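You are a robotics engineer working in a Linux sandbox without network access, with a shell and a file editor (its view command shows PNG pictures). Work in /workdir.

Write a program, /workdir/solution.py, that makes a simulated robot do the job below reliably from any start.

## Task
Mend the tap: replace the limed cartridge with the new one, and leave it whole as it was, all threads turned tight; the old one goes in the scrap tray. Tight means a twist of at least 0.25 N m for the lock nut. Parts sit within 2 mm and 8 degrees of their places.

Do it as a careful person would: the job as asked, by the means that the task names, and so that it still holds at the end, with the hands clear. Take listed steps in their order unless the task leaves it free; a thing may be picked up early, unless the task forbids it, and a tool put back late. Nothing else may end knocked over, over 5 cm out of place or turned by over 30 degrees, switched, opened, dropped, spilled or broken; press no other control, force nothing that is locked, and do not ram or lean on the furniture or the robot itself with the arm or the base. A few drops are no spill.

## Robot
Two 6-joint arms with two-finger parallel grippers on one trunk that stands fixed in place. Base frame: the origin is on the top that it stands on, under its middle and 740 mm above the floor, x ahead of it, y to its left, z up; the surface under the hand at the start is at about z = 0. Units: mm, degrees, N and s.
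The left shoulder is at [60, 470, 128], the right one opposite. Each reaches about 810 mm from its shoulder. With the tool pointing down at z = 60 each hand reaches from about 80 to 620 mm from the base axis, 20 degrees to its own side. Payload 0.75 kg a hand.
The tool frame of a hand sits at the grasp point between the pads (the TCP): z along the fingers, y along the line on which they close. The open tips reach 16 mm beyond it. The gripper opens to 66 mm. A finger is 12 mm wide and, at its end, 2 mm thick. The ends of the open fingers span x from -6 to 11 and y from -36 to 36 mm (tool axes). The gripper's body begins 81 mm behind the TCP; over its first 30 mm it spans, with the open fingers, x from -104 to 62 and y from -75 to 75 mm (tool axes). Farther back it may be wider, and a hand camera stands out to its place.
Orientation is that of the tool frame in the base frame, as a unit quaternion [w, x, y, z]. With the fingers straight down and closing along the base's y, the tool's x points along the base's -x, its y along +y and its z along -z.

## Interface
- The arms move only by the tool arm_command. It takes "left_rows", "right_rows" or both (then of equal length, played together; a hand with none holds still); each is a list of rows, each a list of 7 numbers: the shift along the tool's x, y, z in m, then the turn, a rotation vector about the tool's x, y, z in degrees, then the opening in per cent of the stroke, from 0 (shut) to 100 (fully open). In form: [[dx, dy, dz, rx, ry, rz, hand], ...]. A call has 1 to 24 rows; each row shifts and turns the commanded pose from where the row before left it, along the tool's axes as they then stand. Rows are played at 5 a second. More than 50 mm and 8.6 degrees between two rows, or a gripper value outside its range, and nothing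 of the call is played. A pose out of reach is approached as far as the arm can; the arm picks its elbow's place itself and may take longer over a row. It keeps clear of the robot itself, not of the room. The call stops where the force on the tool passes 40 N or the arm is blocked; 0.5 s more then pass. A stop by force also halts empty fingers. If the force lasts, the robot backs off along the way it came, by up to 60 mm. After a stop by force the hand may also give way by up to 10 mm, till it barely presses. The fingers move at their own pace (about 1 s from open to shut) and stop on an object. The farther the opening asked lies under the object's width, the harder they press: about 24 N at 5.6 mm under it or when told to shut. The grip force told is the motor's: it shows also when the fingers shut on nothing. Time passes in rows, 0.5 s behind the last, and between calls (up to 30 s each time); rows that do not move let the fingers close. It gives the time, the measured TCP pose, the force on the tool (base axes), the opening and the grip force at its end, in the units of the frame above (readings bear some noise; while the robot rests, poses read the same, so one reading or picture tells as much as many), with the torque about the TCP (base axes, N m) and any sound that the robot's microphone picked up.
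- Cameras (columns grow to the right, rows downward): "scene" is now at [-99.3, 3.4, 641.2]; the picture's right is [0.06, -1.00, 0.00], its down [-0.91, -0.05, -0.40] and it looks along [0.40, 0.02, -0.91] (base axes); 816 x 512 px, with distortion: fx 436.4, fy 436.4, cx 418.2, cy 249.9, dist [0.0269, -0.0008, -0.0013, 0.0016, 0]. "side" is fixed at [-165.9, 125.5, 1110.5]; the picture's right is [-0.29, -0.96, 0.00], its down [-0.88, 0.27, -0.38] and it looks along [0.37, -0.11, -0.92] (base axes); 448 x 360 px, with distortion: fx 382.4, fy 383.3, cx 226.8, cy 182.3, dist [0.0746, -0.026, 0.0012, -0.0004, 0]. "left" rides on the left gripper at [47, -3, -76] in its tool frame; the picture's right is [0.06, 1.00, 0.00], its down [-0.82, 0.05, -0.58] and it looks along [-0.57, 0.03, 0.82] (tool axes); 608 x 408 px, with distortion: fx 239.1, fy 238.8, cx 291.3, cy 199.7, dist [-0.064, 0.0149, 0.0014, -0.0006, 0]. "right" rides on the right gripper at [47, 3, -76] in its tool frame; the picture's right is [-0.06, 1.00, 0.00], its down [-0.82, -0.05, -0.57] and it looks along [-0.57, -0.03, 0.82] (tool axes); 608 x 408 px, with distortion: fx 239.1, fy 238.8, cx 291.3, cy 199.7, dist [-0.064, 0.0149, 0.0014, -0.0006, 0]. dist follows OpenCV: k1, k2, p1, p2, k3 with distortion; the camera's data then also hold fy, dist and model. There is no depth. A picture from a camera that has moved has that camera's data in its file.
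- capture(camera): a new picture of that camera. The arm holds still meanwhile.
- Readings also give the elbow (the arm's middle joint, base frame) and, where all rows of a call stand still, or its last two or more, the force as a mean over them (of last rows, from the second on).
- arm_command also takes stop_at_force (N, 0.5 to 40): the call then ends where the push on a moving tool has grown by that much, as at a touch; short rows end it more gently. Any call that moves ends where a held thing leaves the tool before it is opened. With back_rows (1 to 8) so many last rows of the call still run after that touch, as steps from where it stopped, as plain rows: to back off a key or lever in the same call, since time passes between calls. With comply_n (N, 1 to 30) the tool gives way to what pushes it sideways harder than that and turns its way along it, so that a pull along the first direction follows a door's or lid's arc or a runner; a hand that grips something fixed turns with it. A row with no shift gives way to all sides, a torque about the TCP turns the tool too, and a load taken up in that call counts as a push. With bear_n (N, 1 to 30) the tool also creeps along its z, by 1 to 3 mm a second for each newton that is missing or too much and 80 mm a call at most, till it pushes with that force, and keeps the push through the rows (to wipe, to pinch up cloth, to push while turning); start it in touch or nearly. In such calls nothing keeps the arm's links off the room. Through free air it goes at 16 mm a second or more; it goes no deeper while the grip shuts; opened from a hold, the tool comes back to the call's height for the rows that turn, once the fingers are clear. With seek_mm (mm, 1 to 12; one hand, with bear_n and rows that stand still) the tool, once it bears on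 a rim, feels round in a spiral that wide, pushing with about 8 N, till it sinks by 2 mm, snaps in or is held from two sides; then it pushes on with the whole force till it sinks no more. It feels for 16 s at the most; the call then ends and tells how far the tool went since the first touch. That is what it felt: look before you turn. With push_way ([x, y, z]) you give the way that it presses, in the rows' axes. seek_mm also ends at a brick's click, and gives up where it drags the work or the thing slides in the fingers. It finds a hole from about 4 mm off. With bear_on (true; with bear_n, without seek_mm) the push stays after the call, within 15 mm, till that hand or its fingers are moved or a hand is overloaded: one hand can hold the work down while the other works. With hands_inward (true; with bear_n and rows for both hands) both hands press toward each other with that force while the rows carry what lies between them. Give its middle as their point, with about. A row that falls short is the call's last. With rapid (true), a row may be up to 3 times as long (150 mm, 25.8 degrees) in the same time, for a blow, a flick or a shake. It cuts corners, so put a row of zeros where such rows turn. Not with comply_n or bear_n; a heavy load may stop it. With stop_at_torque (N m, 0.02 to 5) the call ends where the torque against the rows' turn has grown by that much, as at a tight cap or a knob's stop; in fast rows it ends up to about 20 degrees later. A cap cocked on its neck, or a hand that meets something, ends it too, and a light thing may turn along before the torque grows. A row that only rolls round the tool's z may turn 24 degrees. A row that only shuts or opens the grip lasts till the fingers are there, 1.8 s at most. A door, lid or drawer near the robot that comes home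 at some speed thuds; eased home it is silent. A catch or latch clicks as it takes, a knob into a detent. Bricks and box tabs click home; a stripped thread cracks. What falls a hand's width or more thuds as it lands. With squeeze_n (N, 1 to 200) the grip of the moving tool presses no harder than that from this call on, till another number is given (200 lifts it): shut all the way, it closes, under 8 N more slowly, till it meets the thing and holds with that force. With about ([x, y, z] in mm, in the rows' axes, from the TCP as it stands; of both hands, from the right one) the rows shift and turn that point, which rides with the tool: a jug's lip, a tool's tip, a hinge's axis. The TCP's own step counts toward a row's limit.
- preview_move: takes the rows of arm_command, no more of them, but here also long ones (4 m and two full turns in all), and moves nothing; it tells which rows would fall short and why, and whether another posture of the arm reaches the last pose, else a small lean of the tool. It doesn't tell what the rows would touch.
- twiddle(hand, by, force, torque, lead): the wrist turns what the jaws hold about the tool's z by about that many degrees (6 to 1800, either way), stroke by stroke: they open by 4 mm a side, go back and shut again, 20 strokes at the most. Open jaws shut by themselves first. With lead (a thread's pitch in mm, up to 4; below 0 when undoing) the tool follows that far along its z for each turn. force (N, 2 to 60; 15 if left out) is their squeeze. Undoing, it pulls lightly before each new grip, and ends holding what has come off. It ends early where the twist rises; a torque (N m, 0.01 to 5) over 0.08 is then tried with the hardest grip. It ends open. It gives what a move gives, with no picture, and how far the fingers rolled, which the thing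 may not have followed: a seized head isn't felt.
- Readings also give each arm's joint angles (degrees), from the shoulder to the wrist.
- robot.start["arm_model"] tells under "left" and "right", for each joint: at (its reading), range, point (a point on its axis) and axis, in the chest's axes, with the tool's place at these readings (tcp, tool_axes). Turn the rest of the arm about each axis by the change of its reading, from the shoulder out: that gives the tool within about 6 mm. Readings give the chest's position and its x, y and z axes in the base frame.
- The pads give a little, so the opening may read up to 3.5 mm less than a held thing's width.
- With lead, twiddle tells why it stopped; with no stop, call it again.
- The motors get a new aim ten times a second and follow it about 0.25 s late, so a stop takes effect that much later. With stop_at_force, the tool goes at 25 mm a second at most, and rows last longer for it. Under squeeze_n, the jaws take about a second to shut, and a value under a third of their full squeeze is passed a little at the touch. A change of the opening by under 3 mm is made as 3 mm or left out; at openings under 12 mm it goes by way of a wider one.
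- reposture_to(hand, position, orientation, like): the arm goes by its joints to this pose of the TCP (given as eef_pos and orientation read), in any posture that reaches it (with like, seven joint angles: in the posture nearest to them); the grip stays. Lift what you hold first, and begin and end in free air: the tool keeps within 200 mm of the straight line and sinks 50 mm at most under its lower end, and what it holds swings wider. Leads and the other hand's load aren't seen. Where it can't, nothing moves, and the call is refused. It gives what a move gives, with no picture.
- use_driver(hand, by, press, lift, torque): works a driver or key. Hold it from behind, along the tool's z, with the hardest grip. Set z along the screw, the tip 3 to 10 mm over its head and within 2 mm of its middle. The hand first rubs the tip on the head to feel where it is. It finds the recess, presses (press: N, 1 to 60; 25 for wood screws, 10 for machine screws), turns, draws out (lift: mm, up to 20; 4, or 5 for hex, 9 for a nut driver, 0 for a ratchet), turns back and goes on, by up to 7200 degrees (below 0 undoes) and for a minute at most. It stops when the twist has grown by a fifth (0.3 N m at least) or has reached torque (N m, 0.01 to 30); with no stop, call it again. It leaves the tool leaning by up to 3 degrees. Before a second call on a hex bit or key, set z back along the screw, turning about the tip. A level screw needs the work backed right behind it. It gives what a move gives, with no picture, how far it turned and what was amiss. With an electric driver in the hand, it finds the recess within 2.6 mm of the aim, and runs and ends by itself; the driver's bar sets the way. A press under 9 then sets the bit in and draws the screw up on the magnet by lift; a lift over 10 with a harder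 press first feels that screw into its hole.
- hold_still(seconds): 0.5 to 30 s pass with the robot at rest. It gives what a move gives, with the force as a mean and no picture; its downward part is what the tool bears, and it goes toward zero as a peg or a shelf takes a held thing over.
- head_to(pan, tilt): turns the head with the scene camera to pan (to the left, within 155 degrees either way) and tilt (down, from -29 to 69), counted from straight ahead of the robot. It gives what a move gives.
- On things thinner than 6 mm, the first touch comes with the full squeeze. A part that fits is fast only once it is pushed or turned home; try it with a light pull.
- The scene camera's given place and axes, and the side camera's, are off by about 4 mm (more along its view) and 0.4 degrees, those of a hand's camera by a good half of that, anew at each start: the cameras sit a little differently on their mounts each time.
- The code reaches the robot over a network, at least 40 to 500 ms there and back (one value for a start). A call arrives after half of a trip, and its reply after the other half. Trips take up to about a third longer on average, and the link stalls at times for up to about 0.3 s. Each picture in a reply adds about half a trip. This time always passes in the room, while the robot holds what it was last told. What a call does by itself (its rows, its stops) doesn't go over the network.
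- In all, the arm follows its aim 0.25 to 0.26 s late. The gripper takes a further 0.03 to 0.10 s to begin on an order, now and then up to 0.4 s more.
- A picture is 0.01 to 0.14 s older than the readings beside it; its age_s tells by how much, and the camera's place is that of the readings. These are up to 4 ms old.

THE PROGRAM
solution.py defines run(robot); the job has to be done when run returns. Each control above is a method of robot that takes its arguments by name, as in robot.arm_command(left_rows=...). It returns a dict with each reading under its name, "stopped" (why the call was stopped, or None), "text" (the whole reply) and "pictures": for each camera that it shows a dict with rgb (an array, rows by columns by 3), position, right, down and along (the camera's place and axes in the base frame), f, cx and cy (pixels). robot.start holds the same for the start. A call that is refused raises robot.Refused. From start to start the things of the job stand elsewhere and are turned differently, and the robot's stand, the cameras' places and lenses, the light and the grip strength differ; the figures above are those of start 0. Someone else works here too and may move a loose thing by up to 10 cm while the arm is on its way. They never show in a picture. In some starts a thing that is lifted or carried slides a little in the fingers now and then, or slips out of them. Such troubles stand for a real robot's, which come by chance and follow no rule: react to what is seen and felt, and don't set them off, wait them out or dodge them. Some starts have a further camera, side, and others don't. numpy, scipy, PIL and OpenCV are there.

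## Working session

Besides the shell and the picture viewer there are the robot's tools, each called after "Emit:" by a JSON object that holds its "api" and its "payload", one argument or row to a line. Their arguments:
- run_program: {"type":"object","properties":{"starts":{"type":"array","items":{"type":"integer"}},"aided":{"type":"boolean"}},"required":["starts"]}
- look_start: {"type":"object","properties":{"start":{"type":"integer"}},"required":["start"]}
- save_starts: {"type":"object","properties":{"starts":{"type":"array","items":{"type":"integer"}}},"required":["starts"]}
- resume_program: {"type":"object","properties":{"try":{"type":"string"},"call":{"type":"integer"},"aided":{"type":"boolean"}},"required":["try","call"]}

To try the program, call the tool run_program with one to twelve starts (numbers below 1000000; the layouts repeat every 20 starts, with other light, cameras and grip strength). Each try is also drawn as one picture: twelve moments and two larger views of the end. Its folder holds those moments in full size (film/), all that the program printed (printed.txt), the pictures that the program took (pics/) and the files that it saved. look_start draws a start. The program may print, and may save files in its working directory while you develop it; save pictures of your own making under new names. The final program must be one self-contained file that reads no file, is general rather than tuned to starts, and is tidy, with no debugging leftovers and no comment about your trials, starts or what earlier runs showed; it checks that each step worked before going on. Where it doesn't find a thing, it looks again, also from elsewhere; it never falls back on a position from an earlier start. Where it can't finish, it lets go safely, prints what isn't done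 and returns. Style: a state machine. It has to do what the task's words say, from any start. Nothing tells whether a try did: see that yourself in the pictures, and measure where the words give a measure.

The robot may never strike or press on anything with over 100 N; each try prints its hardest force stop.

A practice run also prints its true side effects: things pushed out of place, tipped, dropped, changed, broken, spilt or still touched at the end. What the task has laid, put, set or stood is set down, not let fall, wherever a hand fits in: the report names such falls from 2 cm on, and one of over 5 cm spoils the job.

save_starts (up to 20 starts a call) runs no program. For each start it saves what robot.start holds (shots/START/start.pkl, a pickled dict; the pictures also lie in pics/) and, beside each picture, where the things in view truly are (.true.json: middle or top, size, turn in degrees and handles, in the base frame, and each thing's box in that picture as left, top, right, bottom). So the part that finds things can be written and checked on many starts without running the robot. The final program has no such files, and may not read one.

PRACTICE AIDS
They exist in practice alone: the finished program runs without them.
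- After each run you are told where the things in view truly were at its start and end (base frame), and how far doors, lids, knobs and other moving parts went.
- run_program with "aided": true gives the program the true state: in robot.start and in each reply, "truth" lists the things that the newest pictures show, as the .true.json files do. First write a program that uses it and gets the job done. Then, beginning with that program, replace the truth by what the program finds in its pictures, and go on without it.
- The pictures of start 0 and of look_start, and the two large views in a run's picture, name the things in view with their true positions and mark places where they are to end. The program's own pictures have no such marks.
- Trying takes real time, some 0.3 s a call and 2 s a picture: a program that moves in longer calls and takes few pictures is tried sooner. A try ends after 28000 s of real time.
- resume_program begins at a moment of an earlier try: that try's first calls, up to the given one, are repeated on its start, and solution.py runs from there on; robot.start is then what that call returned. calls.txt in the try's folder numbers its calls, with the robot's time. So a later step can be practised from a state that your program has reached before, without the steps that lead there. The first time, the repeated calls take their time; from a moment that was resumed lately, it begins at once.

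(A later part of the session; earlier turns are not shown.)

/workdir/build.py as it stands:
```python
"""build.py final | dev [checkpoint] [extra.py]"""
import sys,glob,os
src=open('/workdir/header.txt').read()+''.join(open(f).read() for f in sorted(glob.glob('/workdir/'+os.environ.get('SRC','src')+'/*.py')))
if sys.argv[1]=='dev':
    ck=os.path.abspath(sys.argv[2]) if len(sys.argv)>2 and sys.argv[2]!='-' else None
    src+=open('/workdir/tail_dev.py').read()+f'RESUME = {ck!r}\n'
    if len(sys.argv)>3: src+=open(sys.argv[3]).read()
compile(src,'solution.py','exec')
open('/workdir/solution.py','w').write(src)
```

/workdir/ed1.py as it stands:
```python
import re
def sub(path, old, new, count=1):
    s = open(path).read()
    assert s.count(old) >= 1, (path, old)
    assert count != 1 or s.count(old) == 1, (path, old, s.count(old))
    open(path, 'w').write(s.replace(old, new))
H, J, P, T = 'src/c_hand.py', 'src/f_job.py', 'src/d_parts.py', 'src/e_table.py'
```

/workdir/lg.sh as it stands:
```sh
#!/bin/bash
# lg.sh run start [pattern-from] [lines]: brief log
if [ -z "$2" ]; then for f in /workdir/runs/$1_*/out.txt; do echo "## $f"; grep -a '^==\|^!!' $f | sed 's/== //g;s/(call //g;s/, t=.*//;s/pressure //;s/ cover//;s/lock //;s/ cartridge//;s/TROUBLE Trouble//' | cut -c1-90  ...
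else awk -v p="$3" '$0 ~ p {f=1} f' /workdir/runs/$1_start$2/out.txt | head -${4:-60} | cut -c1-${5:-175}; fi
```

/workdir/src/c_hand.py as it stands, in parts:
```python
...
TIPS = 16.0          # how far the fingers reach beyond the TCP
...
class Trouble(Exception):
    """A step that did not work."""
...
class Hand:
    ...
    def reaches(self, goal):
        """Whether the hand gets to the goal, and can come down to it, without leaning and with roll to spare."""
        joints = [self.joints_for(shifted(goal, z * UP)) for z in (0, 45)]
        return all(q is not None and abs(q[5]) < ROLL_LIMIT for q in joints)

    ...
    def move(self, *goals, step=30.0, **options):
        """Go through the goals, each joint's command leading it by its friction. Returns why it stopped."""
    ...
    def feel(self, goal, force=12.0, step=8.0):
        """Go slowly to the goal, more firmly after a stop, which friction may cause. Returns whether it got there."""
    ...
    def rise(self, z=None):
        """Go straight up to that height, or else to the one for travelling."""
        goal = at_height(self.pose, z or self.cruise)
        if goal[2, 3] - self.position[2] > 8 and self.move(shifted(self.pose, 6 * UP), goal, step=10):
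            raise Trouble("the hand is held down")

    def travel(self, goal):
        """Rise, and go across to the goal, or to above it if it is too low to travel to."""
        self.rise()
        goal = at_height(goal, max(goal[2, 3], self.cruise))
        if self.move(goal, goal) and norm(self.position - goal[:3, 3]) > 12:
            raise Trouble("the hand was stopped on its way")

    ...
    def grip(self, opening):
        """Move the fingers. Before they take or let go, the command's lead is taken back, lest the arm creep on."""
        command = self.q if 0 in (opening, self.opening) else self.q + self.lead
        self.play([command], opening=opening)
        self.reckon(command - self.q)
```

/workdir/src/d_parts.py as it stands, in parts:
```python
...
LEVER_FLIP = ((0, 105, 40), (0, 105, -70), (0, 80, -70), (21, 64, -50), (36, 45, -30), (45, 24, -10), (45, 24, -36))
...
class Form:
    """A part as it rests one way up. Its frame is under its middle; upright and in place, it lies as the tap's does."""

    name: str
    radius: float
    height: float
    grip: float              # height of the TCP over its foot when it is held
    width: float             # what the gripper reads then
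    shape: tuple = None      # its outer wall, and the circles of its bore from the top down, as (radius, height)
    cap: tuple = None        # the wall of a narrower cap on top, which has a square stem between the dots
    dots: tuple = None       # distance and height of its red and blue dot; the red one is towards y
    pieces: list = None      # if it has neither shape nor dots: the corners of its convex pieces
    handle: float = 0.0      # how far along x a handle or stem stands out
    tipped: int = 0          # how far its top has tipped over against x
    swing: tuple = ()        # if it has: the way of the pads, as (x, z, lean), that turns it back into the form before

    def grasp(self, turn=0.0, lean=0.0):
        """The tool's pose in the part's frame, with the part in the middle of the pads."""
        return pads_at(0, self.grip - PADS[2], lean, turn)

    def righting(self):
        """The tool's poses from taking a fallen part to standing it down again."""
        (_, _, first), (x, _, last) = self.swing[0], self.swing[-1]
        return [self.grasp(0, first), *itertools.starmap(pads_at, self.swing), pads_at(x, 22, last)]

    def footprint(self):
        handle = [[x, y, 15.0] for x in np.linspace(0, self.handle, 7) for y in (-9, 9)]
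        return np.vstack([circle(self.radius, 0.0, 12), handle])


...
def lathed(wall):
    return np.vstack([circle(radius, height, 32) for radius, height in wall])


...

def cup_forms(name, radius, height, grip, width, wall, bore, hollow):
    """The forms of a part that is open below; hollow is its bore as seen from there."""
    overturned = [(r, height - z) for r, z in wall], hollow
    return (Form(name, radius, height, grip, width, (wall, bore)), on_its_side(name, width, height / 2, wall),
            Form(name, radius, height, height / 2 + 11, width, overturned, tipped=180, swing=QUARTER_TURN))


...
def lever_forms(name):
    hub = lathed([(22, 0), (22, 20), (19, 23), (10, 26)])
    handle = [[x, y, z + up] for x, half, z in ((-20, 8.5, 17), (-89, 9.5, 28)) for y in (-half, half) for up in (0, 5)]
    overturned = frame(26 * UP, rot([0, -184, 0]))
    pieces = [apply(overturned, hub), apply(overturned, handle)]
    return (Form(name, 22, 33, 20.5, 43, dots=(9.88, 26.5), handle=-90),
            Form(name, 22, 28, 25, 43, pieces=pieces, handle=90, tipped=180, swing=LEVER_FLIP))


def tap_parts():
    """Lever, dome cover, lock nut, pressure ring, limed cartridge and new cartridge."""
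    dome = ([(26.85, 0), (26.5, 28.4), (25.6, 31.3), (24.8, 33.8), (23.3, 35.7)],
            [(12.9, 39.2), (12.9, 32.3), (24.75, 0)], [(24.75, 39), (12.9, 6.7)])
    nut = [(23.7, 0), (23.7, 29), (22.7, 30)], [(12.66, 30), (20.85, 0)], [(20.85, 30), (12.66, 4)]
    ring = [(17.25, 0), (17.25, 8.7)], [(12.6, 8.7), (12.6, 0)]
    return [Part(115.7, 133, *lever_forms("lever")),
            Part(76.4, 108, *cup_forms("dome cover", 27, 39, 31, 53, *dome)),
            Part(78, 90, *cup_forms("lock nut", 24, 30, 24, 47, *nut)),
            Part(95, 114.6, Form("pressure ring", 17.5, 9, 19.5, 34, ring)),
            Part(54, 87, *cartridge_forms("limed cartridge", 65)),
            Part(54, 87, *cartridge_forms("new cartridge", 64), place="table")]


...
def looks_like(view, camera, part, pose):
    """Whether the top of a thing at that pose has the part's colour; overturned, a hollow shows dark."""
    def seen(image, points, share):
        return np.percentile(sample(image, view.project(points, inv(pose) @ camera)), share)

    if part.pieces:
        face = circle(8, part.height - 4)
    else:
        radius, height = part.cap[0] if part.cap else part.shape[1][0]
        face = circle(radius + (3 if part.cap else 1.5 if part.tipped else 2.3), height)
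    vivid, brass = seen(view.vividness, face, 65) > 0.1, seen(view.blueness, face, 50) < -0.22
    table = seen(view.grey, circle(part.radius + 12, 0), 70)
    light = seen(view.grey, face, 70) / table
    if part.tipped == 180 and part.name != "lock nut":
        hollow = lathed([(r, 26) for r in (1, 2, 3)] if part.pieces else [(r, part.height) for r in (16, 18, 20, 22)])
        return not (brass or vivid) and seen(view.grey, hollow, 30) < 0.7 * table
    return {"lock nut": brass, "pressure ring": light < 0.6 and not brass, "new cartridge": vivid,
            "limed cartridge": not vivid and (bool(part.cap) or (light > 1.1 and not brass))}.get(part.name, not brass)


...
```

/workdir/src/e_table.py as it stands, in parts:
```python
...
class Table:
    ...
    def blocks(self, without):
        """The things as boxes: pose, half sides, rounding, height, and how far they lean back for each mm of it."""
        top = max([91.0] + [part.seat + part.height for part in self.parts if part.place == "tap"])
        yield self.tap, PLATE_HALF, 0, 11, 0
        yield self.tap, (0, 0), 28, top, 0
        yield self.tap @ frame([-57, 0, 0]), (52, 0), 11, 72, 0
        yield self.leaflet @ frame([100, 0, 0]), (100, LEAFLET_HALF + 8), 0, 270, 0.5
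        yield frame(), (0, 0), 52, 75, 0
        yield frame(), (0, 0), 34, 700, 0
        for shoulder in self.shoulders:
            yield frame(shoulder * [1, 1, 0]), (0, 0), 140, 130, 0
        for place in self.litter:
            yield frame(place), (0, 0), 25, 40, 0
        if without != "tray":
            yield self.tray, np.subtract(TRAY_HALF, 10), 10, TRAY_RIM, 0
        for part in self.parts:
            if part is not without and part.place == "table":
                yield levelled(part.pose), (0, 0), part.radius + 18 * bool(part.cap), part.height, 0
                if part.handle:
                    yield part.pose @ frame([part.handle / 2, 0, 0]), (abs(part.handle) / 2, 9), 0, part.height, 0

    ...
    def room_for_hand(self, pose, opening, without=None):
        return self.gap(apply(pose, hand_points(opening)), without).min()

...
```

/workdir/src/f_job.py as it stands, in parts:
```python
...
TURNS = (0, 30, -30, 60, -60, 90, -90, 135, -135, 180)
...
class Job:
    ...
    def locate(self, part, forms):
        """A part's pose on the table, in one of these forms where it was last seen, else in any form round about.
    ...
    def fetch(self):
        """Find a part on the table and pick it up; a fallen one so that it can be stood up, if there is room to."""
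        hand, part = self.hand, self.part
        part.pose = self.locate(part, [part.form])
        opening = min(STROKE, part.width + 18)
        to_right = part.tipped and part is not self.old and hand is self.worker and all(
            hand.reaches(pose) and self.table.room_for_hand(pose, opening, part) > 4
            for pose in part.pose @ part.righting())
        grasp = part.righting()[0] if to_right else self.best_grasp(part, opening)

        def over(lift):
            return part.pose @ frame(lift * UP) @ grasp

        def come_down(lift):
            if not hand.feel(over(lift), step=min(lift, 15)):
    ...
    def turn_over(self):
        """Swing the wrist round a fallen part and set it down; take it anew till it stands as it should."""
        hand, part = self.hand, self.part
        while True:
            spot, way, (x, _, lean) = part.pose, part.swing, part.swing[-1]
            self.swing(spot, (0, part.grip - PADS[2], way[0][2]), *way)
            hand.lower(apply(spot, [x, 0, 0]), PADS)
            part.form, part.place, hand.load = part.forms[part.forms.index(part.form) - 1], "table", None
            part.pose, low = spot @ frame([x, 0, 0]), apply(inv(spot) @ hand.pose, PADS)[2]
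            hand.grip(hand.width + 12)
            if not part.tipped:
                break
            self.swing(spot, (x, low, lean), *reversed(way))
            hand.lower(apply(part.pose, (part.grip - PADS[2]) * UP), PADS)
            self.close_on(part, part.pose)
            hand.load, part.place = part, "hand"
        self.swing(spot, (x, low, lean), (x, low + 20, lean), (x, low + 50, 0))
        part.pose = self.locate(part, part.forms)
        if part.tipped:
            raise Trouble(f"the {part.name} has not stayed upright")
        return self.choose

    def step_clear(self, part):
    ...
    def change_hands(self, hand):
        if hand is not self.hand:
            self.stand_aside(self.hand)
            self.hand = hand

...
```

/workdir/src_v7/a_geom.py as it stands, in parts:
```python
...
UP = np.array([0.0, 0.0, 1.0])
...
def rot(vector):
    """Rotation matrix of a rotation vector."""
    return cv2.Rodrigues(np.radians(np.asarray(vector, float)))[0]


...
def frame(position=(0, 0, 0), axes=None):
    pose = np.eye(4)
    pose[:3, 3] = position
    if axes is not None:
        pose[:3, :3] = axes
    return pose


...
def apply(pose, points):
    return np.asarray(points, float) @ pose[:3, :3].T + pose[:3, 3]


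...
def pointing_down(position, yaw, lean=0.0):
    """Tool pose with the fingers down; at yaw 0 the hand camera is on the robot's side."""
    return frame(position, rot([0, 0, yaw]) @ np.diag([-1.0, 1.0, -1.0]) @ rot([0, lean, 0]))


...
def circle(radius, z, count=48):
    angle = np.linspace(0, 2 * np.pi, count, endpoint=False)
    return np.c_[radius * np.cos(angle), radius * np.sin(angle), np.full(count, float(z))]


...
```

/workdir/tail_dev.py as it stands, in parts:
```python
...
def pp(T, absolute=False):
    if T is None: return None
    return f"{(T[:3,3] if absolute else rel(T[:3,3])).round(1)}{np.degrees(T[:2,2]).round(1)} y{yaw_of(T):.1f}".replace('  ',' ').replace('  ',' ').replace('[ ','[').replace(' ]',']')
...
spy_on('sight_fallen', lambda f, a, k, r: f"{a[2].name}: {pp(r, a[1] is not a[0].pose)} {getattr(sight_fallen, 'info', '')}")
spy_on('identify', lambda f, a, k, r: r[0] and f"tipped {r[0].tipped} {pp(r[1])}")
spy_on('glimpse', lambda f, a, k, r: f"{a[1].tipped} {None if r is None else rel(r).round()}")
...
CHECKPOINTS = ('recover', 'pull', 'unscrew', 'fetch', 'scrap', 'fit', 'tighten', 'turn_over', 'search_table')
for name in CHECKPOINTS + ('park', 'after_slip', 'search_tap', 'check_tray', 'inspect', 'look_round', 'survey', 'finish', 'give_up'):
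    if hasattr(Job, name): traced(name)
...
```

```bash
cd /workdir && ./lg.sh 054 24 '== fetch lock' 135 150 | sed 's/  */ /g;s/{.*//' | grep -v 'glimpse\|sight_fallen'
```

```text
== fetch lock nut (call 329, t=622)
 [330] l1 opening=66 [-4.7 1.3 111.5][-0.2 -0.8] y179.7 F=[ 4 -7 2] Mz=0.07 w=65.9 
 [331] l8 [-5.9 3.3 181.3][-0.4 -0.4] y-180.0 F=[-6 10 -5] Mz=0.0 w=65.9 
 [332] l10 [-41.4 177.1 181.1][-0.2 -0.4] y179.3 F=[ 4 -5 1] Mz=0.02 w=65.9 
 [334] LOOK lock nut=[-16.8 177.7 15. ]/-33.0/t0
 sight_round lock nut: [-13.7 177.6 -2.1][-0. -0.] y0.1 
 identify tipped 0 [-13.7 177.6 -2.1][0. 0.] y0.1
 [335] l2 [-15.8 178.8 182.3][-0.3 -0.] y180.0 F=[-4 4 -2] Mz=0.08 w=65.9 
 [336] l8 sforce=12 [-14.2 176.8 68.2][0.1 0.2] y-180.0 F=[ 0 -1 1] Mz=-0.02 w=65.9 
 [338] LOOK lock nut=[-16.8 177.7 15. ]/-33.0/t0
 sight_round lock nut: [-14.2 177.9 -0.6][0. 0.1] y0.1 
 [339] l1 opening=65 [-14.5 177.2 66.7][0.1 0.2] y-180.0 F=[ 1 -2 1] Mz=0.02 w=65.9 
 [340] l2 sforce=12 [-15.8 179.2 48.6][-0.1 0.3] y179.6 F=[-1 -1 2] Mz=-0.03 w=65.9 
 [342] LOOK lock nut=[-64.8 195.7 15. ]/-34.0/t0
 sight_round lock nut: None 
!! TROUBLE Trouble the lock nut is no longer where it was
== recover lock nut (call 342, t=645)
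 [343] l1 opening=79.9 [-15.5 179.7 47.6][-0.1 0.3] y179.7 F=[ 1 -2 2] Mz=-0.06 w=65.9 
 [344] l14 [-15.6 180.6 178.8][-0.3 0.2] y179.9 F=[ 0 0 -3] Mz=-0.09 w=65.9 
== fetch lock nut (call 344, t=650)
 [345] l1 opening=66 [-15.3 180.7 179.5][-0.3 0.2] y179.9 F=[ 0 0 -3] Mz=-0.04 w=65.9 
 [346] l2 [-40.2 177.7 184.9][0.2 -0.3] y-179.5 F=[ 4 -4 2] Mz=-0.07 w=65.9 
 [348] LOOK lock nut=[-64.8 195.7 15. ]/-34.0/t0
 sight_round lock nut: None 
 identify None
 [349] l1 opening=66 [-40.9 177.9 184.7][0.2 -0.2] y-179.5 F=[ 2 -3 0] Mz=-0.02 w=65.9 
 [350] l14 [-69. 171.2 181.6][0.2 0.2] y-109.7 F=[ 4 -5 1] Mz=-0.06 w=65.9 
 [352] LOOK lock nut=[-64.8 195.7 15. ]/-34.0/t0
 sight_round lock nut: [-61.5 195.4 -2.1][0. -0.] y0.1 
 sight_round lock nut: None 
 identify tipped 0 [-61.5 195.3 -2.1][0. 0.] y0.1
 [353] l1 opening=66 [-69.8 171.3 181.3][0.2 0.2] y-109.7 F=[ 2 -2 0] Mz=-0.04 w=65.9 
 [354] l24 [-59.2 209.4 182.7][0.1 -0.] y37.1 F=[ 3 -4 0] Mz=-0.05 w=65.9 
 [355] l8 [-57. 220.6 183.2][-0.1 -0.2] y79.8 F=[ 3 -4 2] Mz=-0.04 w=65.9 
 [357] LOOK lock nut=[-64.8 195.7 15. ]/-34.0/t0
 sight_round lock nut: [-61. 195.8 -3.1][-0. 0.] y0.1 
 sight_round lock nut: None 
 identify tipped 0 [-61. 195.8 -3.1][0. 0.] y0.1
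 [358] l24 [-61.5 207.7 179.6][-0.1 0.3] y-65.0 F=[-4 4 -3] Mz=0.04 w=65.9 
 [359] l20 [-63.1 196.5 179.7][-0.2 0.2] y-179.6 F=[-2 2 -1] Mz=0.09 w=65.9 
 [360] l8 sforce=12 [-62.1 193.7 67.1][0.5 -0.2] y179.4 F=[0 0 1] Mz=-0.05 w=65.9 
 [362] LOOK lock nut=[-64.8 195.7 15. ]/-34.0/t0
 sight_round lock nut: [-62.3 195.9 -0.4][0. 0.1] y0.1 
 [363] l1 opening=65 [-63.1 194.5 65.3][0.1 0.1] y179.5 F=[-1 1 1] Mz=-0.04 w=65.9 
 [364] l2 sforce=12 [-62.9 194. 49.6][0.1 0.] y-179.7 F=[0 0 2] Mz=-0.08 w=65.9 
 [366] LOOK lock nut=[-64.8 195.7 15. ]/-34.0/t0
 sight_round lock nut: [-62.1 195.5 -0.1][0.1 0.] y0.1 
 [367] l3 sforce=12 [-63.9 195.7 30.][-0.1 -0.2] y179.9 F=[ 1 -1 2] Mz=0.03 w=65.9 
 [368] l2 [-63.7 196. 27.3][-0.1 -0.2] y179.8 F=[ 1 -1 2] Mz=0.01 w=65.9 
 [369] l2 [-63.4 195.6 24.8][-0.2 -0.2] y179.9 F=[ 1 -1 1] Mz=-0.01 w=65.9 
 [370] l2 [-64.4 196.7 23.1][-0.2 -0.2] y179.9 F=[ 0 -1 2] Mz=-0.02 w=65.9 
 [371] l1 opening=0 [-64.4 197. 23.1][-0.3 -0.1] y179.8 F=[1 0 1] Mz=0.0 w=46.4 
 [372] l17 [-65.6 199.7 178.4][-0.6 0.3] y-179.7 F=[ 1 0 -5] Mz=0.05 w=46.4 
== fit lock nut (call 372, t=713)
 [373] l12 [-0.9 -0.8 181.5][-0.1 0.3] y-179.8 F=[-6 11 -5] Mz=-0.08 w=46.4 
 [375] LOOK lock nut=[ 0.2 -1.3 173. ]/-33.0/t1
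 sight_round lock nut: [3.3 0.2 22.1][-0.2 -0.2] y-180.0 
 [376] l2 [-2. -1.5 178.9][-0.4 0.3] y179.8 F=[ 7 -11 2] Mz=0.04 w=46.4 
 [377] l9 sforce=12 [-2.9 0.6 136.5][-0.2 0.5] y179.3 F=[ 6 -11 1] Mz=-0.03 w=46.4 
 [378] l4 sforce=12 [-2.8 0.1 121.7][-0.1 0.2] y179.8 F=[ 7 -10 0] Mz=-0.06 w=46.4 
 [379] l2 [-3.1 0.1 119.2][-0.1 0.2] y179.7 F=[ 8 -10 0] Mz=-0.05 w=46.4 
 [380] l2 [-3. -0.4 118.3][-0. 0.1] y179.7 F=[ 5 -7 0] Mz=-0.03 w=46.4 
 [381] l2 [-3.4 0.2 114.6][-0.1 0.2] y179.8 F=[ 7 -9 -1] Mz=0.01 w=46.4 
 [382] l23 bear_n=1.8 [-2.9 0.3 111.1][0.6 -0.5] y179.3 F=[ 3 -4 4] Mz=-0.11 w=46.4 
 [383] l23 bear_n=1.8 [-2.9 0.3 110.9][0.6 -0.6] y179.5 F=[-2 4 -4] Mz=-0.13 w=46.4 
 [384] l23 bear_n=1.8 [-4.3 0.3 110.4][0.6 -0.9] y179.4 F=[-3 4 0] Mz=-0.12 w=47.2 
 [385] l23 bear_n=1.8 [-4.4 0.3 110.1][0.8 -0.7] y179.3 F=[-2 4 -2] Mz=-0.09 w=47.2 
 [386] l23 bear_n=1.8 [-3.5 0.3 109.5][1.1 -0.7] y179.2 F=[0 0 1] Mz=-0.11 w=46.4 
 [387] l2 [-3.5 0.2 109.5][1.1 -0.7] y179.3 F=[0 0 5] Mz=-0.13 w=46.4 
 [388] l2 [-3.6 0.2 109.6][1. -0.7] y179.3 F=[-2 4 2] Mz=-0.09 w=46.4 
 [389] l2 [-3.5 0.2 109.4][1.1 -0.7] y179.3 F=[ 4 -4 10] Mz=-0.08 w=46.4 
 [390] l23 bear_n=1.8 [-3.6 0.4 109.5][1. -0.6] y179.2 F=[ 1 -1 -1] Mz=-0.17 w=46.4 
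 [391] l2 [-3.6 0.3 109.4][1. -0.6] y179.3 F=[ 5 -5 4] Mz=-0.12 w=46.4 
 [392] l2 [-3.6 0.4 109.3][1.1 -0.7] y179.3 F=[ 4 -4 3] Mz=-0.12 w=46.4 
 [393] l2 [-3.6 0.4 109.3][1.1 -0.7] y179.3 F=[ 4 -3 4] Mz=-0.1 w=46.4 
 [394] l2 [-3.6 0.4 109.3][1.1 -0.7] y179.3 F=[ 8 -13 10] Mz=-0.1 w=46.4 
 [395] l23 bear_n=1.8 [-8.2 0.2 109.2][0.4 -0.2] y178.7 F=[ 5 -9 -1] Mz=-0.23 w=47.2 
 [396] l2 [-8.3 0. 109.2][0.8 0.] y178.9 F=[ 3 -6 4] Mz=-0.14 w=47.2 
 [397] l2 [-8.2 0. 109.1][0.8 0.] y178.8 F=[ 5 -11 9] Mz=-0.06 w=47.2 
 [398] l8 [-10.5 5.1 154.4][-1.2 3.3] y179.4 F=[-4 4 -2] Mz=-0.02 w=0.0 STOP row 8 (left hand): the held thing left the tool; the co 
!! TROUBLE Slip the lock nut slipped
== after_slip lock nut (call 398, t=778)
 [399] l1 opening=0 [-10.2 4.5 154.5][-1.1 3.1] y179.4 F=[ 3 -5 0] Mz=0.03 w=0.0 
 [400] l1 opening=53 [-10.3 3.9 152.8][-1.2 2.9] y179.3 F=[ 4 -8 2] Mz=0.08 w=52.9 
 [401] l5 [-11.1 5.8 197.5][-1.2 3.1] y179.3 F=[-7 10 -4] Mz=0.01 w=52.9 
== search_tap lock nut (call 401, t=783)
== pull lock nut (call 401, t=783)
 [402] l1 opening=65 [-10.4 3.3 196.5][-1.3 3.] y179.2 F=[ 4 -7 4] Mz=0.06 w=65.2 
 [403] l4 [-3.4 -1.1 142.4][-0.5 0.9] y179.8 F=[ 6 -11 3] Mz=-0.11 w=65.2 
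 [404] l4 sforce=12 [-1.3 0.1 115.][-0.1 0.2] y-179.8 F=[ 6 -10 1] Mz=0.01 w=65.2 
 [405] l2 [-1.2 0.5 113.4][-0. 0.] y-179.8 F=[ 5 -8 0] Mz=0.01 w=65.2 
 [406] l2 [-0.9 -0.2 110.][0.1 -0.2] y-179.7 F=[ 4 -8 2] Mz=-0.06 w=65.2 
 [407] l1 opening=0 [0. 0.2 108.8][0.4 -0.5] y-179.7 F=[ 6 -8 2] Mz=-0.02 w=46.4 
 [408] l3 sforce=16 [-0.2 0.2 108.8][0.6 -0.9] y-179.6 F=[ 4 -6 6] Mz=0.04 w=46.4 STOP row 3 (left hand): the force on the tool changed by as 
 [409] l3 sforce=19 [-0.2 0.2 109.][0.5 -0.5] y-180.0 F=[ 4 -7 6] Mz=0.01 w=46.4 STOP row 3 (left hand): the force on the tool changed by as 
 [410] l3 sforce=23 [-0.5 0.3 109.5][0.5 -0.5] y-179.7 F=[-2 2 0] Mz=0.09 w=46.4 STOP row 3 (left hand): the force on the tool changed by as 
!! TROUBLE Trouble the lock nut does not come off
== recover lock nut (call 410, t=798)
 [411] l1 opening=60.4 [-0.6 0.3 109.6][0.4 -0.5] y-179.7 F=[ 4 -5 0] Mz=0.0 w=60.5 
 [412] l8 [-1.2 1.7 185.1][0.6 -0.6] y-179.5 F=[-7 10 -4] Mz=0.03 w=60.5 
== unscrew lock nut (call 412, t=802)
 [413] l3 [0.6 -2. 159.6][0.2 -0.] y179.8 F=[ 0 -1 2] Mz=0.01 w=60.5 
 [415] LOOK lock nut=[-1.8 -0.3 97. ]/-76.0/t0
 sight_dots new cartridge: [-0. -0.4 53.8][0. 0.] y-2.1
 [416] l1 opening=65 [0.5 -1.8 155.1][-0. 0.] y179.8 F=[ 2 -4 2] Mz=0.1 w=64.4 
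 [417] l6 [-1.1 0.8 143.8][-0.6 0.9] y149.0 F=[ 6 -11 2] Mz=0.07 w=64.4 
 [418] l5 sforce=12 [1.1 -0.4 108.3][0.1 -0.] y148.7 F=[ 6 -9 2] Mz=0.0 w=64.4 
 [419] l2 [0.4 0.3 106.6][-0. 0.1] y148.7 F=[ 5 -8 1] Mz=0.05 w=64.4 
 [420] l2 [-0.1 1.4 103.8][-0.2 0.3] y148.7 F=[ 5 -9 1] Mz=0.05 w=64.4 
 [421] l2 [0.3 0.7 101.9][0. 0.] y148.6 F=[ 5 -9 1] Mz=-0.05 w=64.4 
 [422] l1 opening=0 [-1.4 1. 101.3][-0.3 0.2] y148.6 F=[ 2 -3 1] Mz=-0.01 w=47.2 
 [423] l10 [-1.7 0.5 101.3][-0.2 -0.] y-171.7 F=[0 0 0] Mz=-0.02 w=47.2 
 [424] l17 [0. 2.1 101.4][-0.1 0.1] y88.2 F=[ 2 -2 0] Mz=-0.02 w=47.2 
 [425] l1 opening=65 [0.7 1.6 101.4][0.1 -0.1] y88.5 F=[ 2 -4 0] Mz=-0.05 w=65.2 
 [426] l14 [0.6 2.2 101.4][0. 0.1] y149.7 F=[ 0 0 -1] Mz=0.09 w=65.2 
 [427] l1 opening=65 [1. 1.7 101.3][0.1 -0.1] y149.6 F=[ 1 -2 1] Mz=0.06 w=65.2 
 [428] l1 [0.4 1.9 101.3][-0.2 0.3] y149.0 F=[-5 9 -2] Mz=0.06 w=65.2 
 [429] l2 [0.3 -0.1 100.9][-0.3 -0.2] y148.9 F=[-2 3 1] Mz=0.09 w=65.2 
 [430] l1 opening=0 [0. 0.4 101.2][-0.4 -0.1] y148.8 F=[-2 4 0] Mz=0.03 w=46.8 
 [431] l19 [0.3 -0.1 101.4][-0.3 -0.1] y88.3 F=[-1 2 0] Mz=-0.04 w=46.8 
 [432] l1 opening=65 [0.4 0.1 101.2][-0.3 -0.1] y88.5 F=[ 1 -1 1] Mz=-0.02 w=64.8 
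 [433] l14 [0.1 0.4 100.9][-0.4 -0.] y149.7 F=[-3 4 -1] Mz=0.08 w=64.8 
 [434] l1 opening=65 [0. 0.7 101.1][-0.4 0.1] y149.4 F=[-4 4 -2] Mz=0.06 w=64.8 
 [435] l1 [1.3 0.7 101.1][-0. 0.] y149.0 F=[ 1 -1 -1] Mz=0.09 w=64.8 
 [436] l2 [-0.5 -0.9 102.5][-0.1 -0.3] y148.4 F=[ 2 -3 -1] Mz=0.03 w=64.8 
 [437] l2 [-0.7 -0.7 102.8][-0.1 -0.2] y148.4 F=[ 2 -1 -2] Mz=0.05 w=64.8 
 [438] l1 opening=0 [0.4 0.2 103.][-0.2 -0.2] y148.4 F=[ 2 -3 0] Mz=-0.02 w=46.4 
```

```bash
cd /workdir && ./lg.sh 054 22 'DROP lever' 75 150 | sed 's/  */ /g;s/{.*//' | grep -v 'glimpse\|sight_fallen\|sight_dots lever: None\|opening=66'; cat show.py
```

```text
!! DROP lever [32.1 169.4 148.4][0.1 -0.2] y178.3
!! TROUBLE Slip dropped ('lever', 'tap') at [ 32. 169. 148.]
== after_slip lever (call 499, t=914)
 [500] l1 opening=0 [32.5 168.9 148.6][0.3 -0.3] y178.2 F=[0 1 1] Mz=0.02 w=0.0 
 [501] l1 opening=49 [33.1 168.5 148.8][0.4 -0.4] y178.2 F=[ 1 0 -1] Mz=0.06 w=48.6 
 [502] l6 [33.3 167.6 198.3][0.5 -0.6] y178.1 F=[-1 0 -3] Mz=0.0 w=48.6 
== search_table lever (call 502, t=920)
 [504] l3 [71.4 167.4 182.7][0.3 -0.4] y178.1 F=[-5 3 -2] Mz=0.07 w=65.5 
 [506] LOOK tap lever=[128.5 268.1 18. ]/-138.0/t90
 identify None
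 [508] l12 [132.5 205.8 182.6][-0.3 0.] y-111.8 F=[-8 3 -3] Mz=-0.06 w=65.5 
 [510] LOOK tap lever=[128.5 268.1 18. ]/-138.0/t90
 identify None
 [512] l24 [31.8 162.4 180.1][-0.1 0.3] y16.7 F=[ 6 -3 2] Mz=-0.04 w=65.5 
 [513] l18 [-39.3 130.8 180.6][0.4 0.4] y108.2 F=[ 4 -3 1] Mz=-0.09 w=65.5 
 [515] LOOK tap lever=[128.5 268.1 18. ]/-138.0/t90
 identify None
 [517] l24 [12.7 217.5 180.7][0.1 -0.2] y-18.5 F=[-4 3 -2] Mz=0.07 w=65.5 
 [518] l24 [62.8 304.6 180.4][-0.2 -0.7] y-145.7 F=[-5 1 -2] Mz=0.04 w=65.5 
 [519] l2 [64.5 306.9 179.6][-0.3 -0.5] y-151.2 F=[-6 1 -2] Mz=0.08 w=65.5 
 [521] LOOK tap lever=[128.5 268.1 18. ]/-138.0/t90
 identify None
 [523] l13 [47.3 84. 183.7][0.2 0.4] y-112.2 F=[-6 5 -3] Mz=-0.06 w=65.5 
 [525] LOOK tap lever=[128.5 268.1 18. ]/-138.0/t90
 identify None
 [527] l24 [124.6 196.2 180.8][0.3 -0.4] y43.7 F=[-1 0 1] Mz=-0.09 w=65.5 
 [528] l11 [153.7 243.8 180.9][-0.1 -0.4] y108.5 F=[-9 3 -2] Mz=-0.03 w=65.5 
 [530] LOOK tap lever=[128.5 268.1 18. ]/-138.0/t90
 identify tipped 180 [107.6 244.4 -0.6][0. 0.] y48.4
 [532] l24 [149.4 254.3 175.8][-0.3 -0.5] y-32.9 F=[ 9 -3 2] Mz=0.09 w=65.5 
 [533] l21 [143.5 265.1 177.3][-0.5 -0.2] y-151.3 F=[ 6 -2 0] Mz=0.07 w=65.5 
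 [535] LOOK tap lever=[128.5 268.1 18. ]/-138.0/t90
 identify tipped 180 [110.2 240.8 0.4][0. 0.] y49.2
== fetch lever (call 535, t=999)
 [537] l5 [136.7 271.4 180.8][0. 0.1] y-130.8 F=[ 8 -2 2] Mz=-0.07 w=65.5 
import cv2,numpy as np,sys
fs=[a.split(':') for a in sys.argv[1:]]
ims=[cv2.imread(f'runs/{r}_start{s}/snap_{int(n):03d}.png')[:300,76:532] for r,s,n in fs]
for im,f in zip(ims,fs): im[:]=(255*(im/255)**.8); cv2.putText(im,':'.join(f),(3,14),0,.5,(0,255,255),1)
ims+=[0*ims[0]]*(-len(ims)%3)
cv2.imwrite('v/m.png',np.vstack([np.hstack(ims[i:i+3]) for i in range(0,len(ims),3)]))
```

```bash
cd /workdir && ./lg.sh 054 25 'DROP new' 70 150 | sed 's/  */ /g;s/{.*//' | grep -a 'LOOK\|blue\|identify\|==' | head -24;  ./lg.sh 054 29 'DROP pressure' 120 150 | sed 's/  */ /g;s/{.*//' | grep -a 'LOOK\|==' | head -24
```

```text
== after_slip new cartridge (call 289, t=507)
== search_table new cartridge (call 292, t=512)
 [297] LOOK cartridge=[-53.9 213.8 18. ]/79.0/t90
 identify None
 find_blue_cartridge [-36.57 217.87 0. ] 
 [303] LOOK cartridge=[-53.9 213.8 18. ]/79.0/t90
 identify tipped 90 [-40.7 211.4 1.6][0. 0.] y-11.4
 find_blue_cartridge [-42.5 208.75 0. ] 
 [308] LOOK cartridge=[-53.9 213.8 18. ]/79.0/t90
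 identify tipped 90 [-41.1 211.1 1.1][0. 0.] y-11.8
 find_blue_cartridge [-38.94 209.26 0. ] 
 [312] LOOK cartridge=[-53.9 213.8 18. ]/79.0/t90
 identify tipped 90 [-40.9 211. 2.3][0. 0.] y-11.4
 find_blue_cartridge [-40.61 209.82 0. ] 
 [317] LOOK cartridge=[-53.9 213.8 18. ]/79.0/t90
 identify None
 find_blue_cartridge [-46.54 215.02 0. ] 
 [322] LOOK cartridge=[-53.9 213.8 18. ]/79.0/t90
 identify None
 find_blue_cartridge [-30.15 215.33 0. ] 
 [326] LOOK cartridge=[-53.9 213.8 18. ]/79.0/t90
 identify None
 find_blue_cartridge [-36.32 209.06 0. ] 
== after_slip pressure ring (call 313, t=524)
== search_table pressure ring (call 316, t=529)
 [320] LOOK pressure ring=[151. 40.9 18. ]/-165.0/t90
 [324] LOOK pressure ring=[151. 40.9 18. ]/-165.0/t90
 [328] LOOK
 [332] LOOK
 [336] LOOK pressure ring=[151. 40.9 18. ]/-165.0/t90
 [340] LOOK pressure ring=[151. 40.9 18. ]/-165.0/t90
 [344] LOOK
 [348] LOOK pressure ring=[151. 40.9 18. ]/-165.0/t90
 [353] LOOK pressure ring=[151. 40.9 18. ]/-165.0/t90
 [358] LOOK
 [362] LOOK pressure ring=[151. 40.9 18. ]/-165.0/t90
 [367] LOOK pressure ring=[151. 40.9 18. ]/-165.0/t90
 [372] LOOK pressure ring=[151. 40.9 18. ]/-165.0/t90
 [376] LOOK pressure ring=[151. 40.9 18. ]/-165.0/t90
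 [380] LOOK
 [384] LOOK
 [388] LOOK
 [393] LOOK
```

```bash
cd /workdir && python3 show.py 054:22:530 054:22:535 054:22:510 054:25:303 054:25:308 054:25:312 054:29:320 054:29:324 054:29:336
```

```text
(no output)
```

View /workdir/v/m.png

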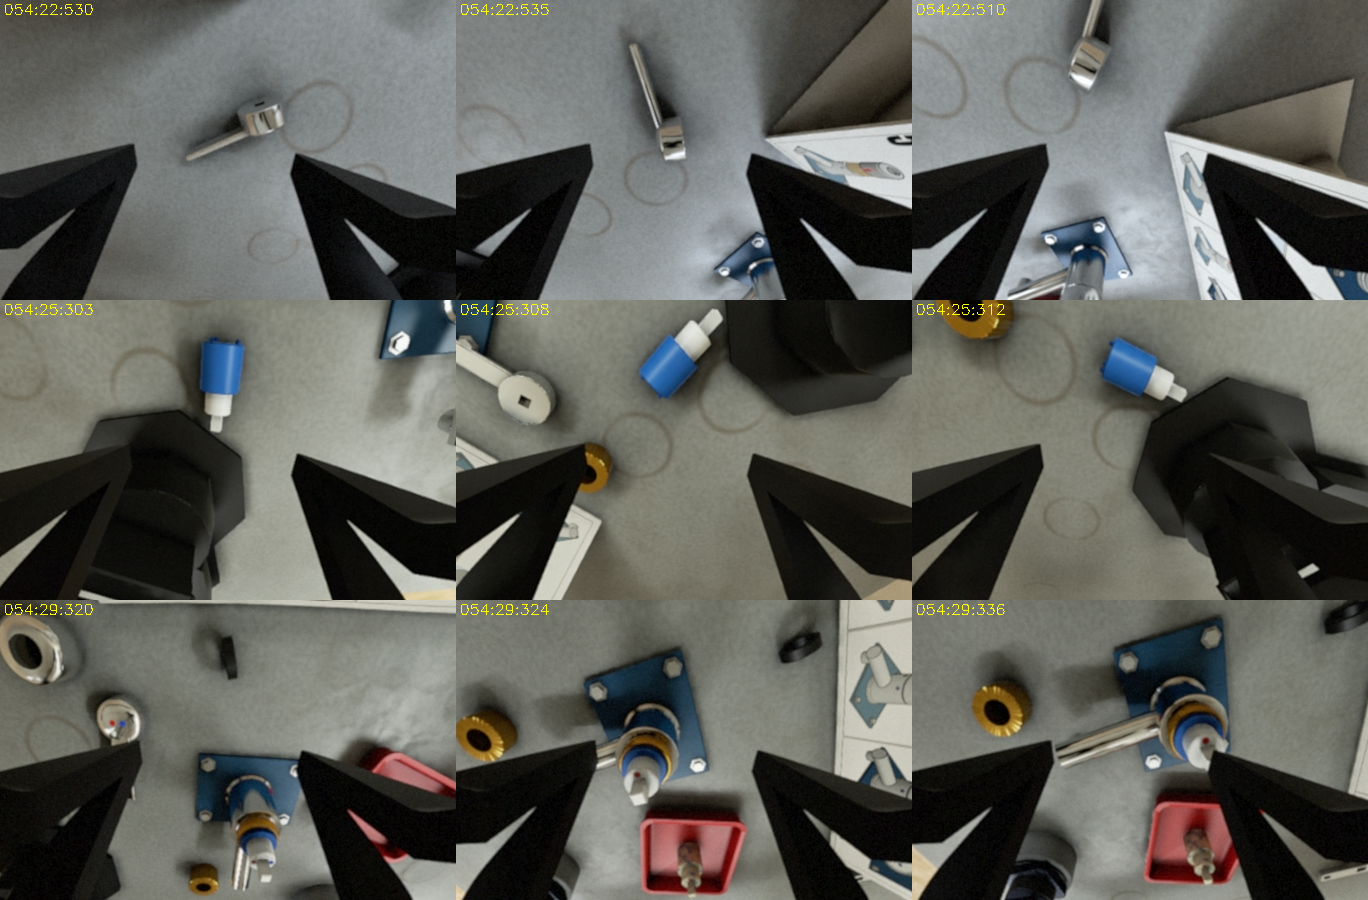

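```bash
cd /workdir && cat > ed3.py <<'E'
from ed1 import *
sub(T, "(0, 0), 140, 130, 0", "(0, 0), 100, 130, 0")
sub(P, '''    tipped: int = 0          # how far its top has tipped over against x
    swing: tuple = ()        # if it has: the way of the pads, as (x, z, lean), that turns it back into the form before
''', '''    tipped: int = 0          # how far it has tipped over
    swing: tuple = ()        # the way of the pads, as (x, z, lean), that turns it back into the form before,
    topple: int = 0          # or, if it stands on its edge, the side of y to which it is pushed over
''')
sub(P, '''def cup_forms(''', '''def on_its_edge(name, radius, thickness, pieces, side, handle=0.0, dip=0.0):
    """The form of a disc that stands on its rim with its foot to that side of y, and a handle's end on the table."""
    pose = frame(radius * UP, rot([0, -dip, 0]) @ rot([90 * side, 0, 0])) @ frame(-thickness / 2 * UP)
    return Form(name, radius, 2 * radius, radius, thickness, pieces=[apply(pose, piece) for piece in pieces],
                handle=handle, tipped=90, topple=side)


def cup_forms(''')
sub(P, '''            Form(name, 22, 28, 25, 43, pieces=pieces, handle=90, tipped=180, swing=LEVER_FLIP))
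''', '''            Form(name, 22, 28, 25, 43, pieces=pieces, handle=90, tipped=180, swing=LEVER_FLIP),
            *(on_its_edge(name, 22, 26, [hub, handle], side, -90, 8) for side in (1, -1)))


def ring_forms(name):
    wall, bore = [(17.25, 0), (17.25, 8.7)], [(12.6, 8.7), (12.6, 0)]
    return Form(name, 17.5, 9, 19.5, 34, (wall, bore)), on_its_edge(name, 17.25, 8.7, [lathed(wall)], 1)
''')
sub(P, "    ring = [(17.25, 0), (17.25, 8.7)], [(12.6, 8.7), (12.6, 0)]\n", "")
sub(P, '''Form("pressure ring", 17.5, 9, 19.5, 34, ring)),''', '''*ring_forms("pressure ring")),''')
sub(P, "face = circle(8, part.height - 4)", "face = circle(4 if part.topple else 8, part.height - 4)")
sub(J, '''        part.pose = self.locate(part, [part.form])
''', '''        part.pose = self.locate(part, [part.form])
        if part.topple:
            return self.push_over
''')
sub(J, '''        part.pose = self.locate(part, part.forms)
        if part.tipped:
            raise Trouble(f"the {part.name} has not stayed upright")
        return self.choose
''', '''        return self.check_upright

    def push_over(self):
        """Tip a part that stands on its edge gently on to its foot, with the shut fingers."""
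        hand, part = self.hand, self.part
        for turn in TURNS:
            start, end = (part.pose @ pointing_down([0, part.topple * y, part.height + TIPS - 11], 180 + turn)
                          for y in (-part.width / 2 - 20, 26))
            if all(hand.reaches(pose) and self.table.room_for_hand(pose, 0, part) > 4 for pose in (start, end)):
                break
        else:
            self.change_hands(self.other_hand)
            raise Trouble(f"the {part.name} is out of reach")
        hand.grip(0)
        hand.travel(start)
        if hand.feel(start, step=12):
            hand.move(end, step=3, stop_at_force=20)
        return self.check_upright

    def check_upright(self):
        part = self.part
        self.hand.rise()
        part.pose = self.locate(part, part.forms)
        if part.tipped:
            raise Trouble(f"the {part.name} does not stand upright yet")
        return self.choose
''')
sub('tail_dev.py', "('park', 'after_slip',", "('park', 'push_over', 'check_upright', 'after_slip',")
sub('tail_dev.py', '''f"tipped {r[0].tipped} {pp(r[1])}")''', '''f"tipped {r[0].tipped}/{r[0].topple} {pp(r[1])}")''')
E
python3 ed3.py; cat t47.py | head -60; ls runs/054_start22/ck_* runs/054_start29/ck_* runs/054_start25/ck_* | tr '\n' ' ' | sed 's/runs.054_start//g'
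```

```text
from sv import *
import multiprocessing as mp,re
R=pickle.load(open('fallen.pkl','rb')); form=PARTS['lever',180]
def one(r):
    d='runs/'+r[4]; name,n,cam,pn,a,k,res=[s for s in sights(d) if s[1]==r[5] and s[0]=='sight_fallen'][0]
    v=snapv(d,n); guess,reach,doubt=a; local=inv(guess)@v.pose
    score,pose=max(fallen_guesses(v,local,form,reach),key=lambda e:e[0]); like=looks_like(v,local,form,pose); dark=looks_like.dark
    return r[1],round(float(dark),2),round(float(score),2),sight_fallen(v,v.pose,form,*a) is not None,r[4][9:],n
if __name__=='__main__':
    with mp.Pool(2) as p: O=p.map(one,[r for r in R if r[0]=='lever'])
    print('true dark',sorted(o[1] for o in O if o[0])); print('true missed',[o[1:] for o in O if o[0] and not o[3]]); print('false passed',[o[1:] for o in O if not o[0] and o[3]])
22/ck_025.pkl 22/ck_047.pkl 22/ck_064.pkl 22/ck_072.pkl 22/ck_1030.pkl 22/ck_1031.pkl 22/ck_1137.pkl 22/ck_1138.pkl 22/ck_121.pkl 22/ck_1287.pkl 22/ck_1288.pkl 22/ck_141.pkl 22/ck_1419.pkl 22/ck_1420.pkl 22/ck_156.pkl 22/ck_181.pkl 22/ck_190.pkl 22/ck_203.pkl 22/ck_223.pkl 22/ck_248.pkl 22/ck_267.pkl 22/ck_293.pkl 22/ck_314.pkl 22/ck_329.pkl 22/ck_347.pkl 22/ck_364.pkl 22/ck_409.pkl 22/ck_432.pkl 22/ck_440.pkl 22/ck_458.pkl 22/ck_480.pkl 22/ck_502.pkl 22/ck_535.pkl 22/ck_624.pkl 22/ck_626.pkl 22/ck_755.pkl 22/ck_756.pkl 22/ck_880.pkl 22/ck_881.pkl 25/ck_024.pkl 25/ck_040.pkl 25/ck_053.pkl 25/ck_075.pkl 25/ck_118.pkl 25/ck_137.pkl 25/ck_151.pkl 25/ck_176.pkl 25/ck_185.pkl 25/ck_199.pkl 25/ck_216.pkl 25/ck_218.pkl 25/ck_237.pkl 25/ck_262.pkl 25/ck_292.pkl 25/ck_386.pkl 25/ck_387.pkl 25/ck_479.pkl 25/ck_480.pkl 25/ck_574.pkl 25/ck_575.pkl 25/ck_631.pkl 25/ck_632.pkl 25/ck_741.pkl 25/ck_742.pkl 25/ck_796.pkl 25/ck_797.pkl 25/ck_921.pkl 25/ck_922.pkl 29/ck_024.pkl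 29/ck_046.pkl 29/ck_066.pkl 29/ck_110.pkl 29/ck_120.pkl 29/ck_139.pkl 29/ck_164.pkl 29/ck_180.pkl 29/ck_188.pkl 29/ck_207.pkl 29/ck_226.pkl 29/ck_227.pkl 29/ck_241.pkl 29/ck_242.pkl 29/ck_250.pkl 29/ck_267.pkl 29/ck_291.pkl 29/ck_316.pkl 29/ck_425.pkl 29/ck_426.pkl 29/ck_471.pkl 29/ck_472.pkl 29/ck_581.pkl 29/ck_582.pkl 29/ck_629.pkl 29/ck_630.pkl 29/ck_729.pkl 29/ck_730.pkl 29/ck_775.pkl 29/ck_776.pkl 29/ck_872.pkl 29/ck_873.pkl 
```

```bash
cd /workdir && python3 build.py dev runs/054_start22/ck_502.pkl
```

```text
(no output)
```

Emit:
{"api": "resume_program", "payload": {
  "try": "054_start22",
  "call": 502,
  "aided": true
}}

```text
start 22: the program ran to its end; ended at 4049 s after 1133 calls; force stops 0; side effects: none; picture: runs/055_start22/film.png
truly, at the start (base frame, mm): cartridge middle [270.0, 116.0, 40.0], turned -53.0 degrees; dome cover middle [388.0, 70.0, 95.0], turned -90.0 degrees; tap lever middle [354.0, 70.0, 132.0], turned -90.0 degrees; scrap tray top [255.0, -80.0, 4.0], turned -121.0 degrees; scrap tray middle [255.0, -80.0, 15.0], turned -121.0 degrees; leaflet middle [635.0, 14.0, 133.0], turned -91.0 degrees
truly, at the end (base frame, mm): cartridge middle [388.0, 70.0, 93.0], turned -94.0 degrees; dome cover middle [388.0, 70.0, 95.0], turned -90.0 degrees; tap lever middle [569.0, 302.0, 18.0], turned -105.0 degrees; limed cartridge middle [259.0, -80.0, 44.0], turned -90.0 degrees; scrap tray top [255.0, -80.0, 4.0], turned -121.0 degrees; toilet roll middle [568.0, -550.0, 49.0], turned -11.0 degrees
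Setback: the lever is no longer where it was.
Setback: the lever does not stand upright yet.
Setback: the lever does not stand upright yet.
Setback: the lever is out of reach.
Setback: the lever is out of reach.
Setback: the lever is out of reach.
Setback: the lever does not stand upright yet.
Setback: the lever is out of reach.
Not done: lever to the tap.
```

```bash
cd /workdir && python3 build.py dev runs/054_start29/ck_316.pkl
```

```text
(no output)
```

Emit:
{"api": "resume_program", "payload": {
  "try": "054_start29",
  "call": 316,
  "aided": true
}}

```text
start 29: the program ran to its end; ended at 934 s after 226 calls; force stops 0; side effects: none; picture: runs/056_start29/film.png
truly, at the start (base frame, mm): cartridge middle [340.0, 116.0, 40.0], turned 75.0 degrees; dome cover middle [238.0, 170.0, 95.0], turned -90.0 degrees; tap lever middle [204.0, 170.0, 132.0], turned -90.0 degrees; scrap tray top [231.0, -19.0, 4.0], turned -109.0 degrees; toilet roll middle [418.0, -450.0, 49.0], turned -11.0 degrees; leaflet middle [529.0, 116.0, 133.0], turned -87.0 degrees
truly, at the end (base frame, mm): cartridge middle [238.0, 170.0, 93.0], turned -91.0 degrees; dome cover middle [238.0, 169.0, 95.0], turned -90.0 degrees; tap lever middle [204.0, 170.0, 132.0], turned -91.0 degrees; limed cartridge middle [232.0, -18.0, 44.0], turned -90.0 degrees; scrap tray top [231.0, -19.0, 4.0], turned -109.0 degrees; toilet roll middle [418.0, -450.0, 49.0], turned -11.0 degrees
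The pressure ring is on the tap.
The lock nut is on the tap.
The dome cover is on the tap.
The lever is on the tap.
The tap is mended.
```

```bash
cd /workdir && python3 build.py dev runs/054_start25/ck_292.pkl
```

```text
(no output)
```

Emit:
{"api": "resume_program", "payload": {
  "try": "054_start25",
  "call": 292,
  "aided": true
}}

```text
start 25: the program ran to its end; ended at 1300 s after 438 calls; force stops 0; side effects: none; picture: runs/057_start25/film.png
truly, at the start (base frame, mm): cartridge middle [145.0, 218.0, 40.0], turned 123.0 degrees; dome cover middle [238.0, 170.0, 95.0], turned -90.0 degrees; tap lever middle [204.0, 170.0, 132.0], turned -90.0 degrees; scrap tray top [151.0, -110.0, 4.0], turned -93.0 degrees; toilet roll middle [418.0, -450.0, 49.0], turned -11.0 degrees; leaflet middle [468.0, 186.0, 133.0], turned -97.0 degrees
truly, at the end (base frame, mm): cartridge middle [238.0, 170.0, 93.0], turned -91.0 degrees; dome cover middle [237.0, 170.0, 95.0], turned -91.0 degrees; tap lever middle [204.0, 171.0, 132.0], turned -91.0 degrees; limed cartridge middle [152.0, -110.0, 44.0], turned -61.0 degrees; scrap tray top [151.0, -110.0, 4.0], turned -93.0 degrees; toilet roll middle [418.0, -450.0, 49.0], turned -11.0 degrees; leaflet middle [468.0, 186.0, 133.0], turned -97.0 degrees
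Setback: the new cartridge has yet to be stood up.
The new cartridge is on the tap.
The pressure ring is on the tap.
Setback: the lock nut has to be taken anew.
The lock nut is on the tap.
The dome cover is on the tap.
Setback: the lever has yet to be stood up.
The lever is on the tap.
The tap is mended.
```

```bash
cd /workdir; ./lg.sh 055 22 '== search_table' 400 150 | sed 's/  */ /g;s/{.*//' | grep -v 'glimpse\|sight_fallen\|sight_dots lever: None\|opening=66\| l24 ' | awk '/== push_over/{c++} c>=1 && c<3' | head -70
```

```text
(no output)
```

```bash
cd /workdir && ls runs/055_start22 | head -5; ls runs/055_start22 | wc -l; grep -a '^==\|^!!' runs/055_start22/out.txt | cut -c1-60 | tr '\n' ';' | cut -c1-1500
```

```text
calls.txt
ck_1026.pkl
ck_1044.pkl
ck_1045.pkl
ck_1053.pkl
533
== search_table lever (call 502, t=920);== fetch lever (call 647, t=1347);!! TROUBLE Trouble the lever is no longer where it was;== recover lever (call 751, t=1644);== search_table lever (call 753, t=1649);== fetch lever (call 1026, t=2399);== push_over lever (call 1031, t=2412);== check_upright lever (call 1035, t=2427);!! TROUBLE Trouble the lever does not stand upright yet;== recover lever (call 1044, t=2447);== search_table lever (call 1045, t=2449);== fetch lever (call 1053, t=2465);== push_over lever (call 1057, t=2473);== check_upright lever (call 1062, t=2495);!! TROUBLE Trouble the lever does not stand upright yet;== recover lever (call 1073, t=2521);== search_table lever (call 1074, t=2523);== fetch lever (call 1082, t=2538);== push_over lever (call 1086, t=2544);!! TROUBLE Trouble the lever is out of reach;== recover lever (call 1088, t=463);== search_table lever (call 1089, t=2553);== fetch lever (call 1136, t=2711);== push_over lever (call 1213, t=2912);!! TROUBLE Trouble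 the lever is out of reach;== recover lever (call 1214, t=2552);== search_table lever (call 1215, t=2917);== fetch lever (call 1329, t=3252);== push_over lever (call 1333, t=3260);!! TROUBLE Trouble the lever is out of reach;== recover lever (call 1334, t=2916);== search_table lever (call 1335, t=3266);== fetch lever (call 1364, t=3341);== push_over lever (call 1397, t=3425);== check_upright lever (call 1401, t=3440);!! TROUBLE Trouble the lever does not stand upright yet;== recover lever (call 1
```

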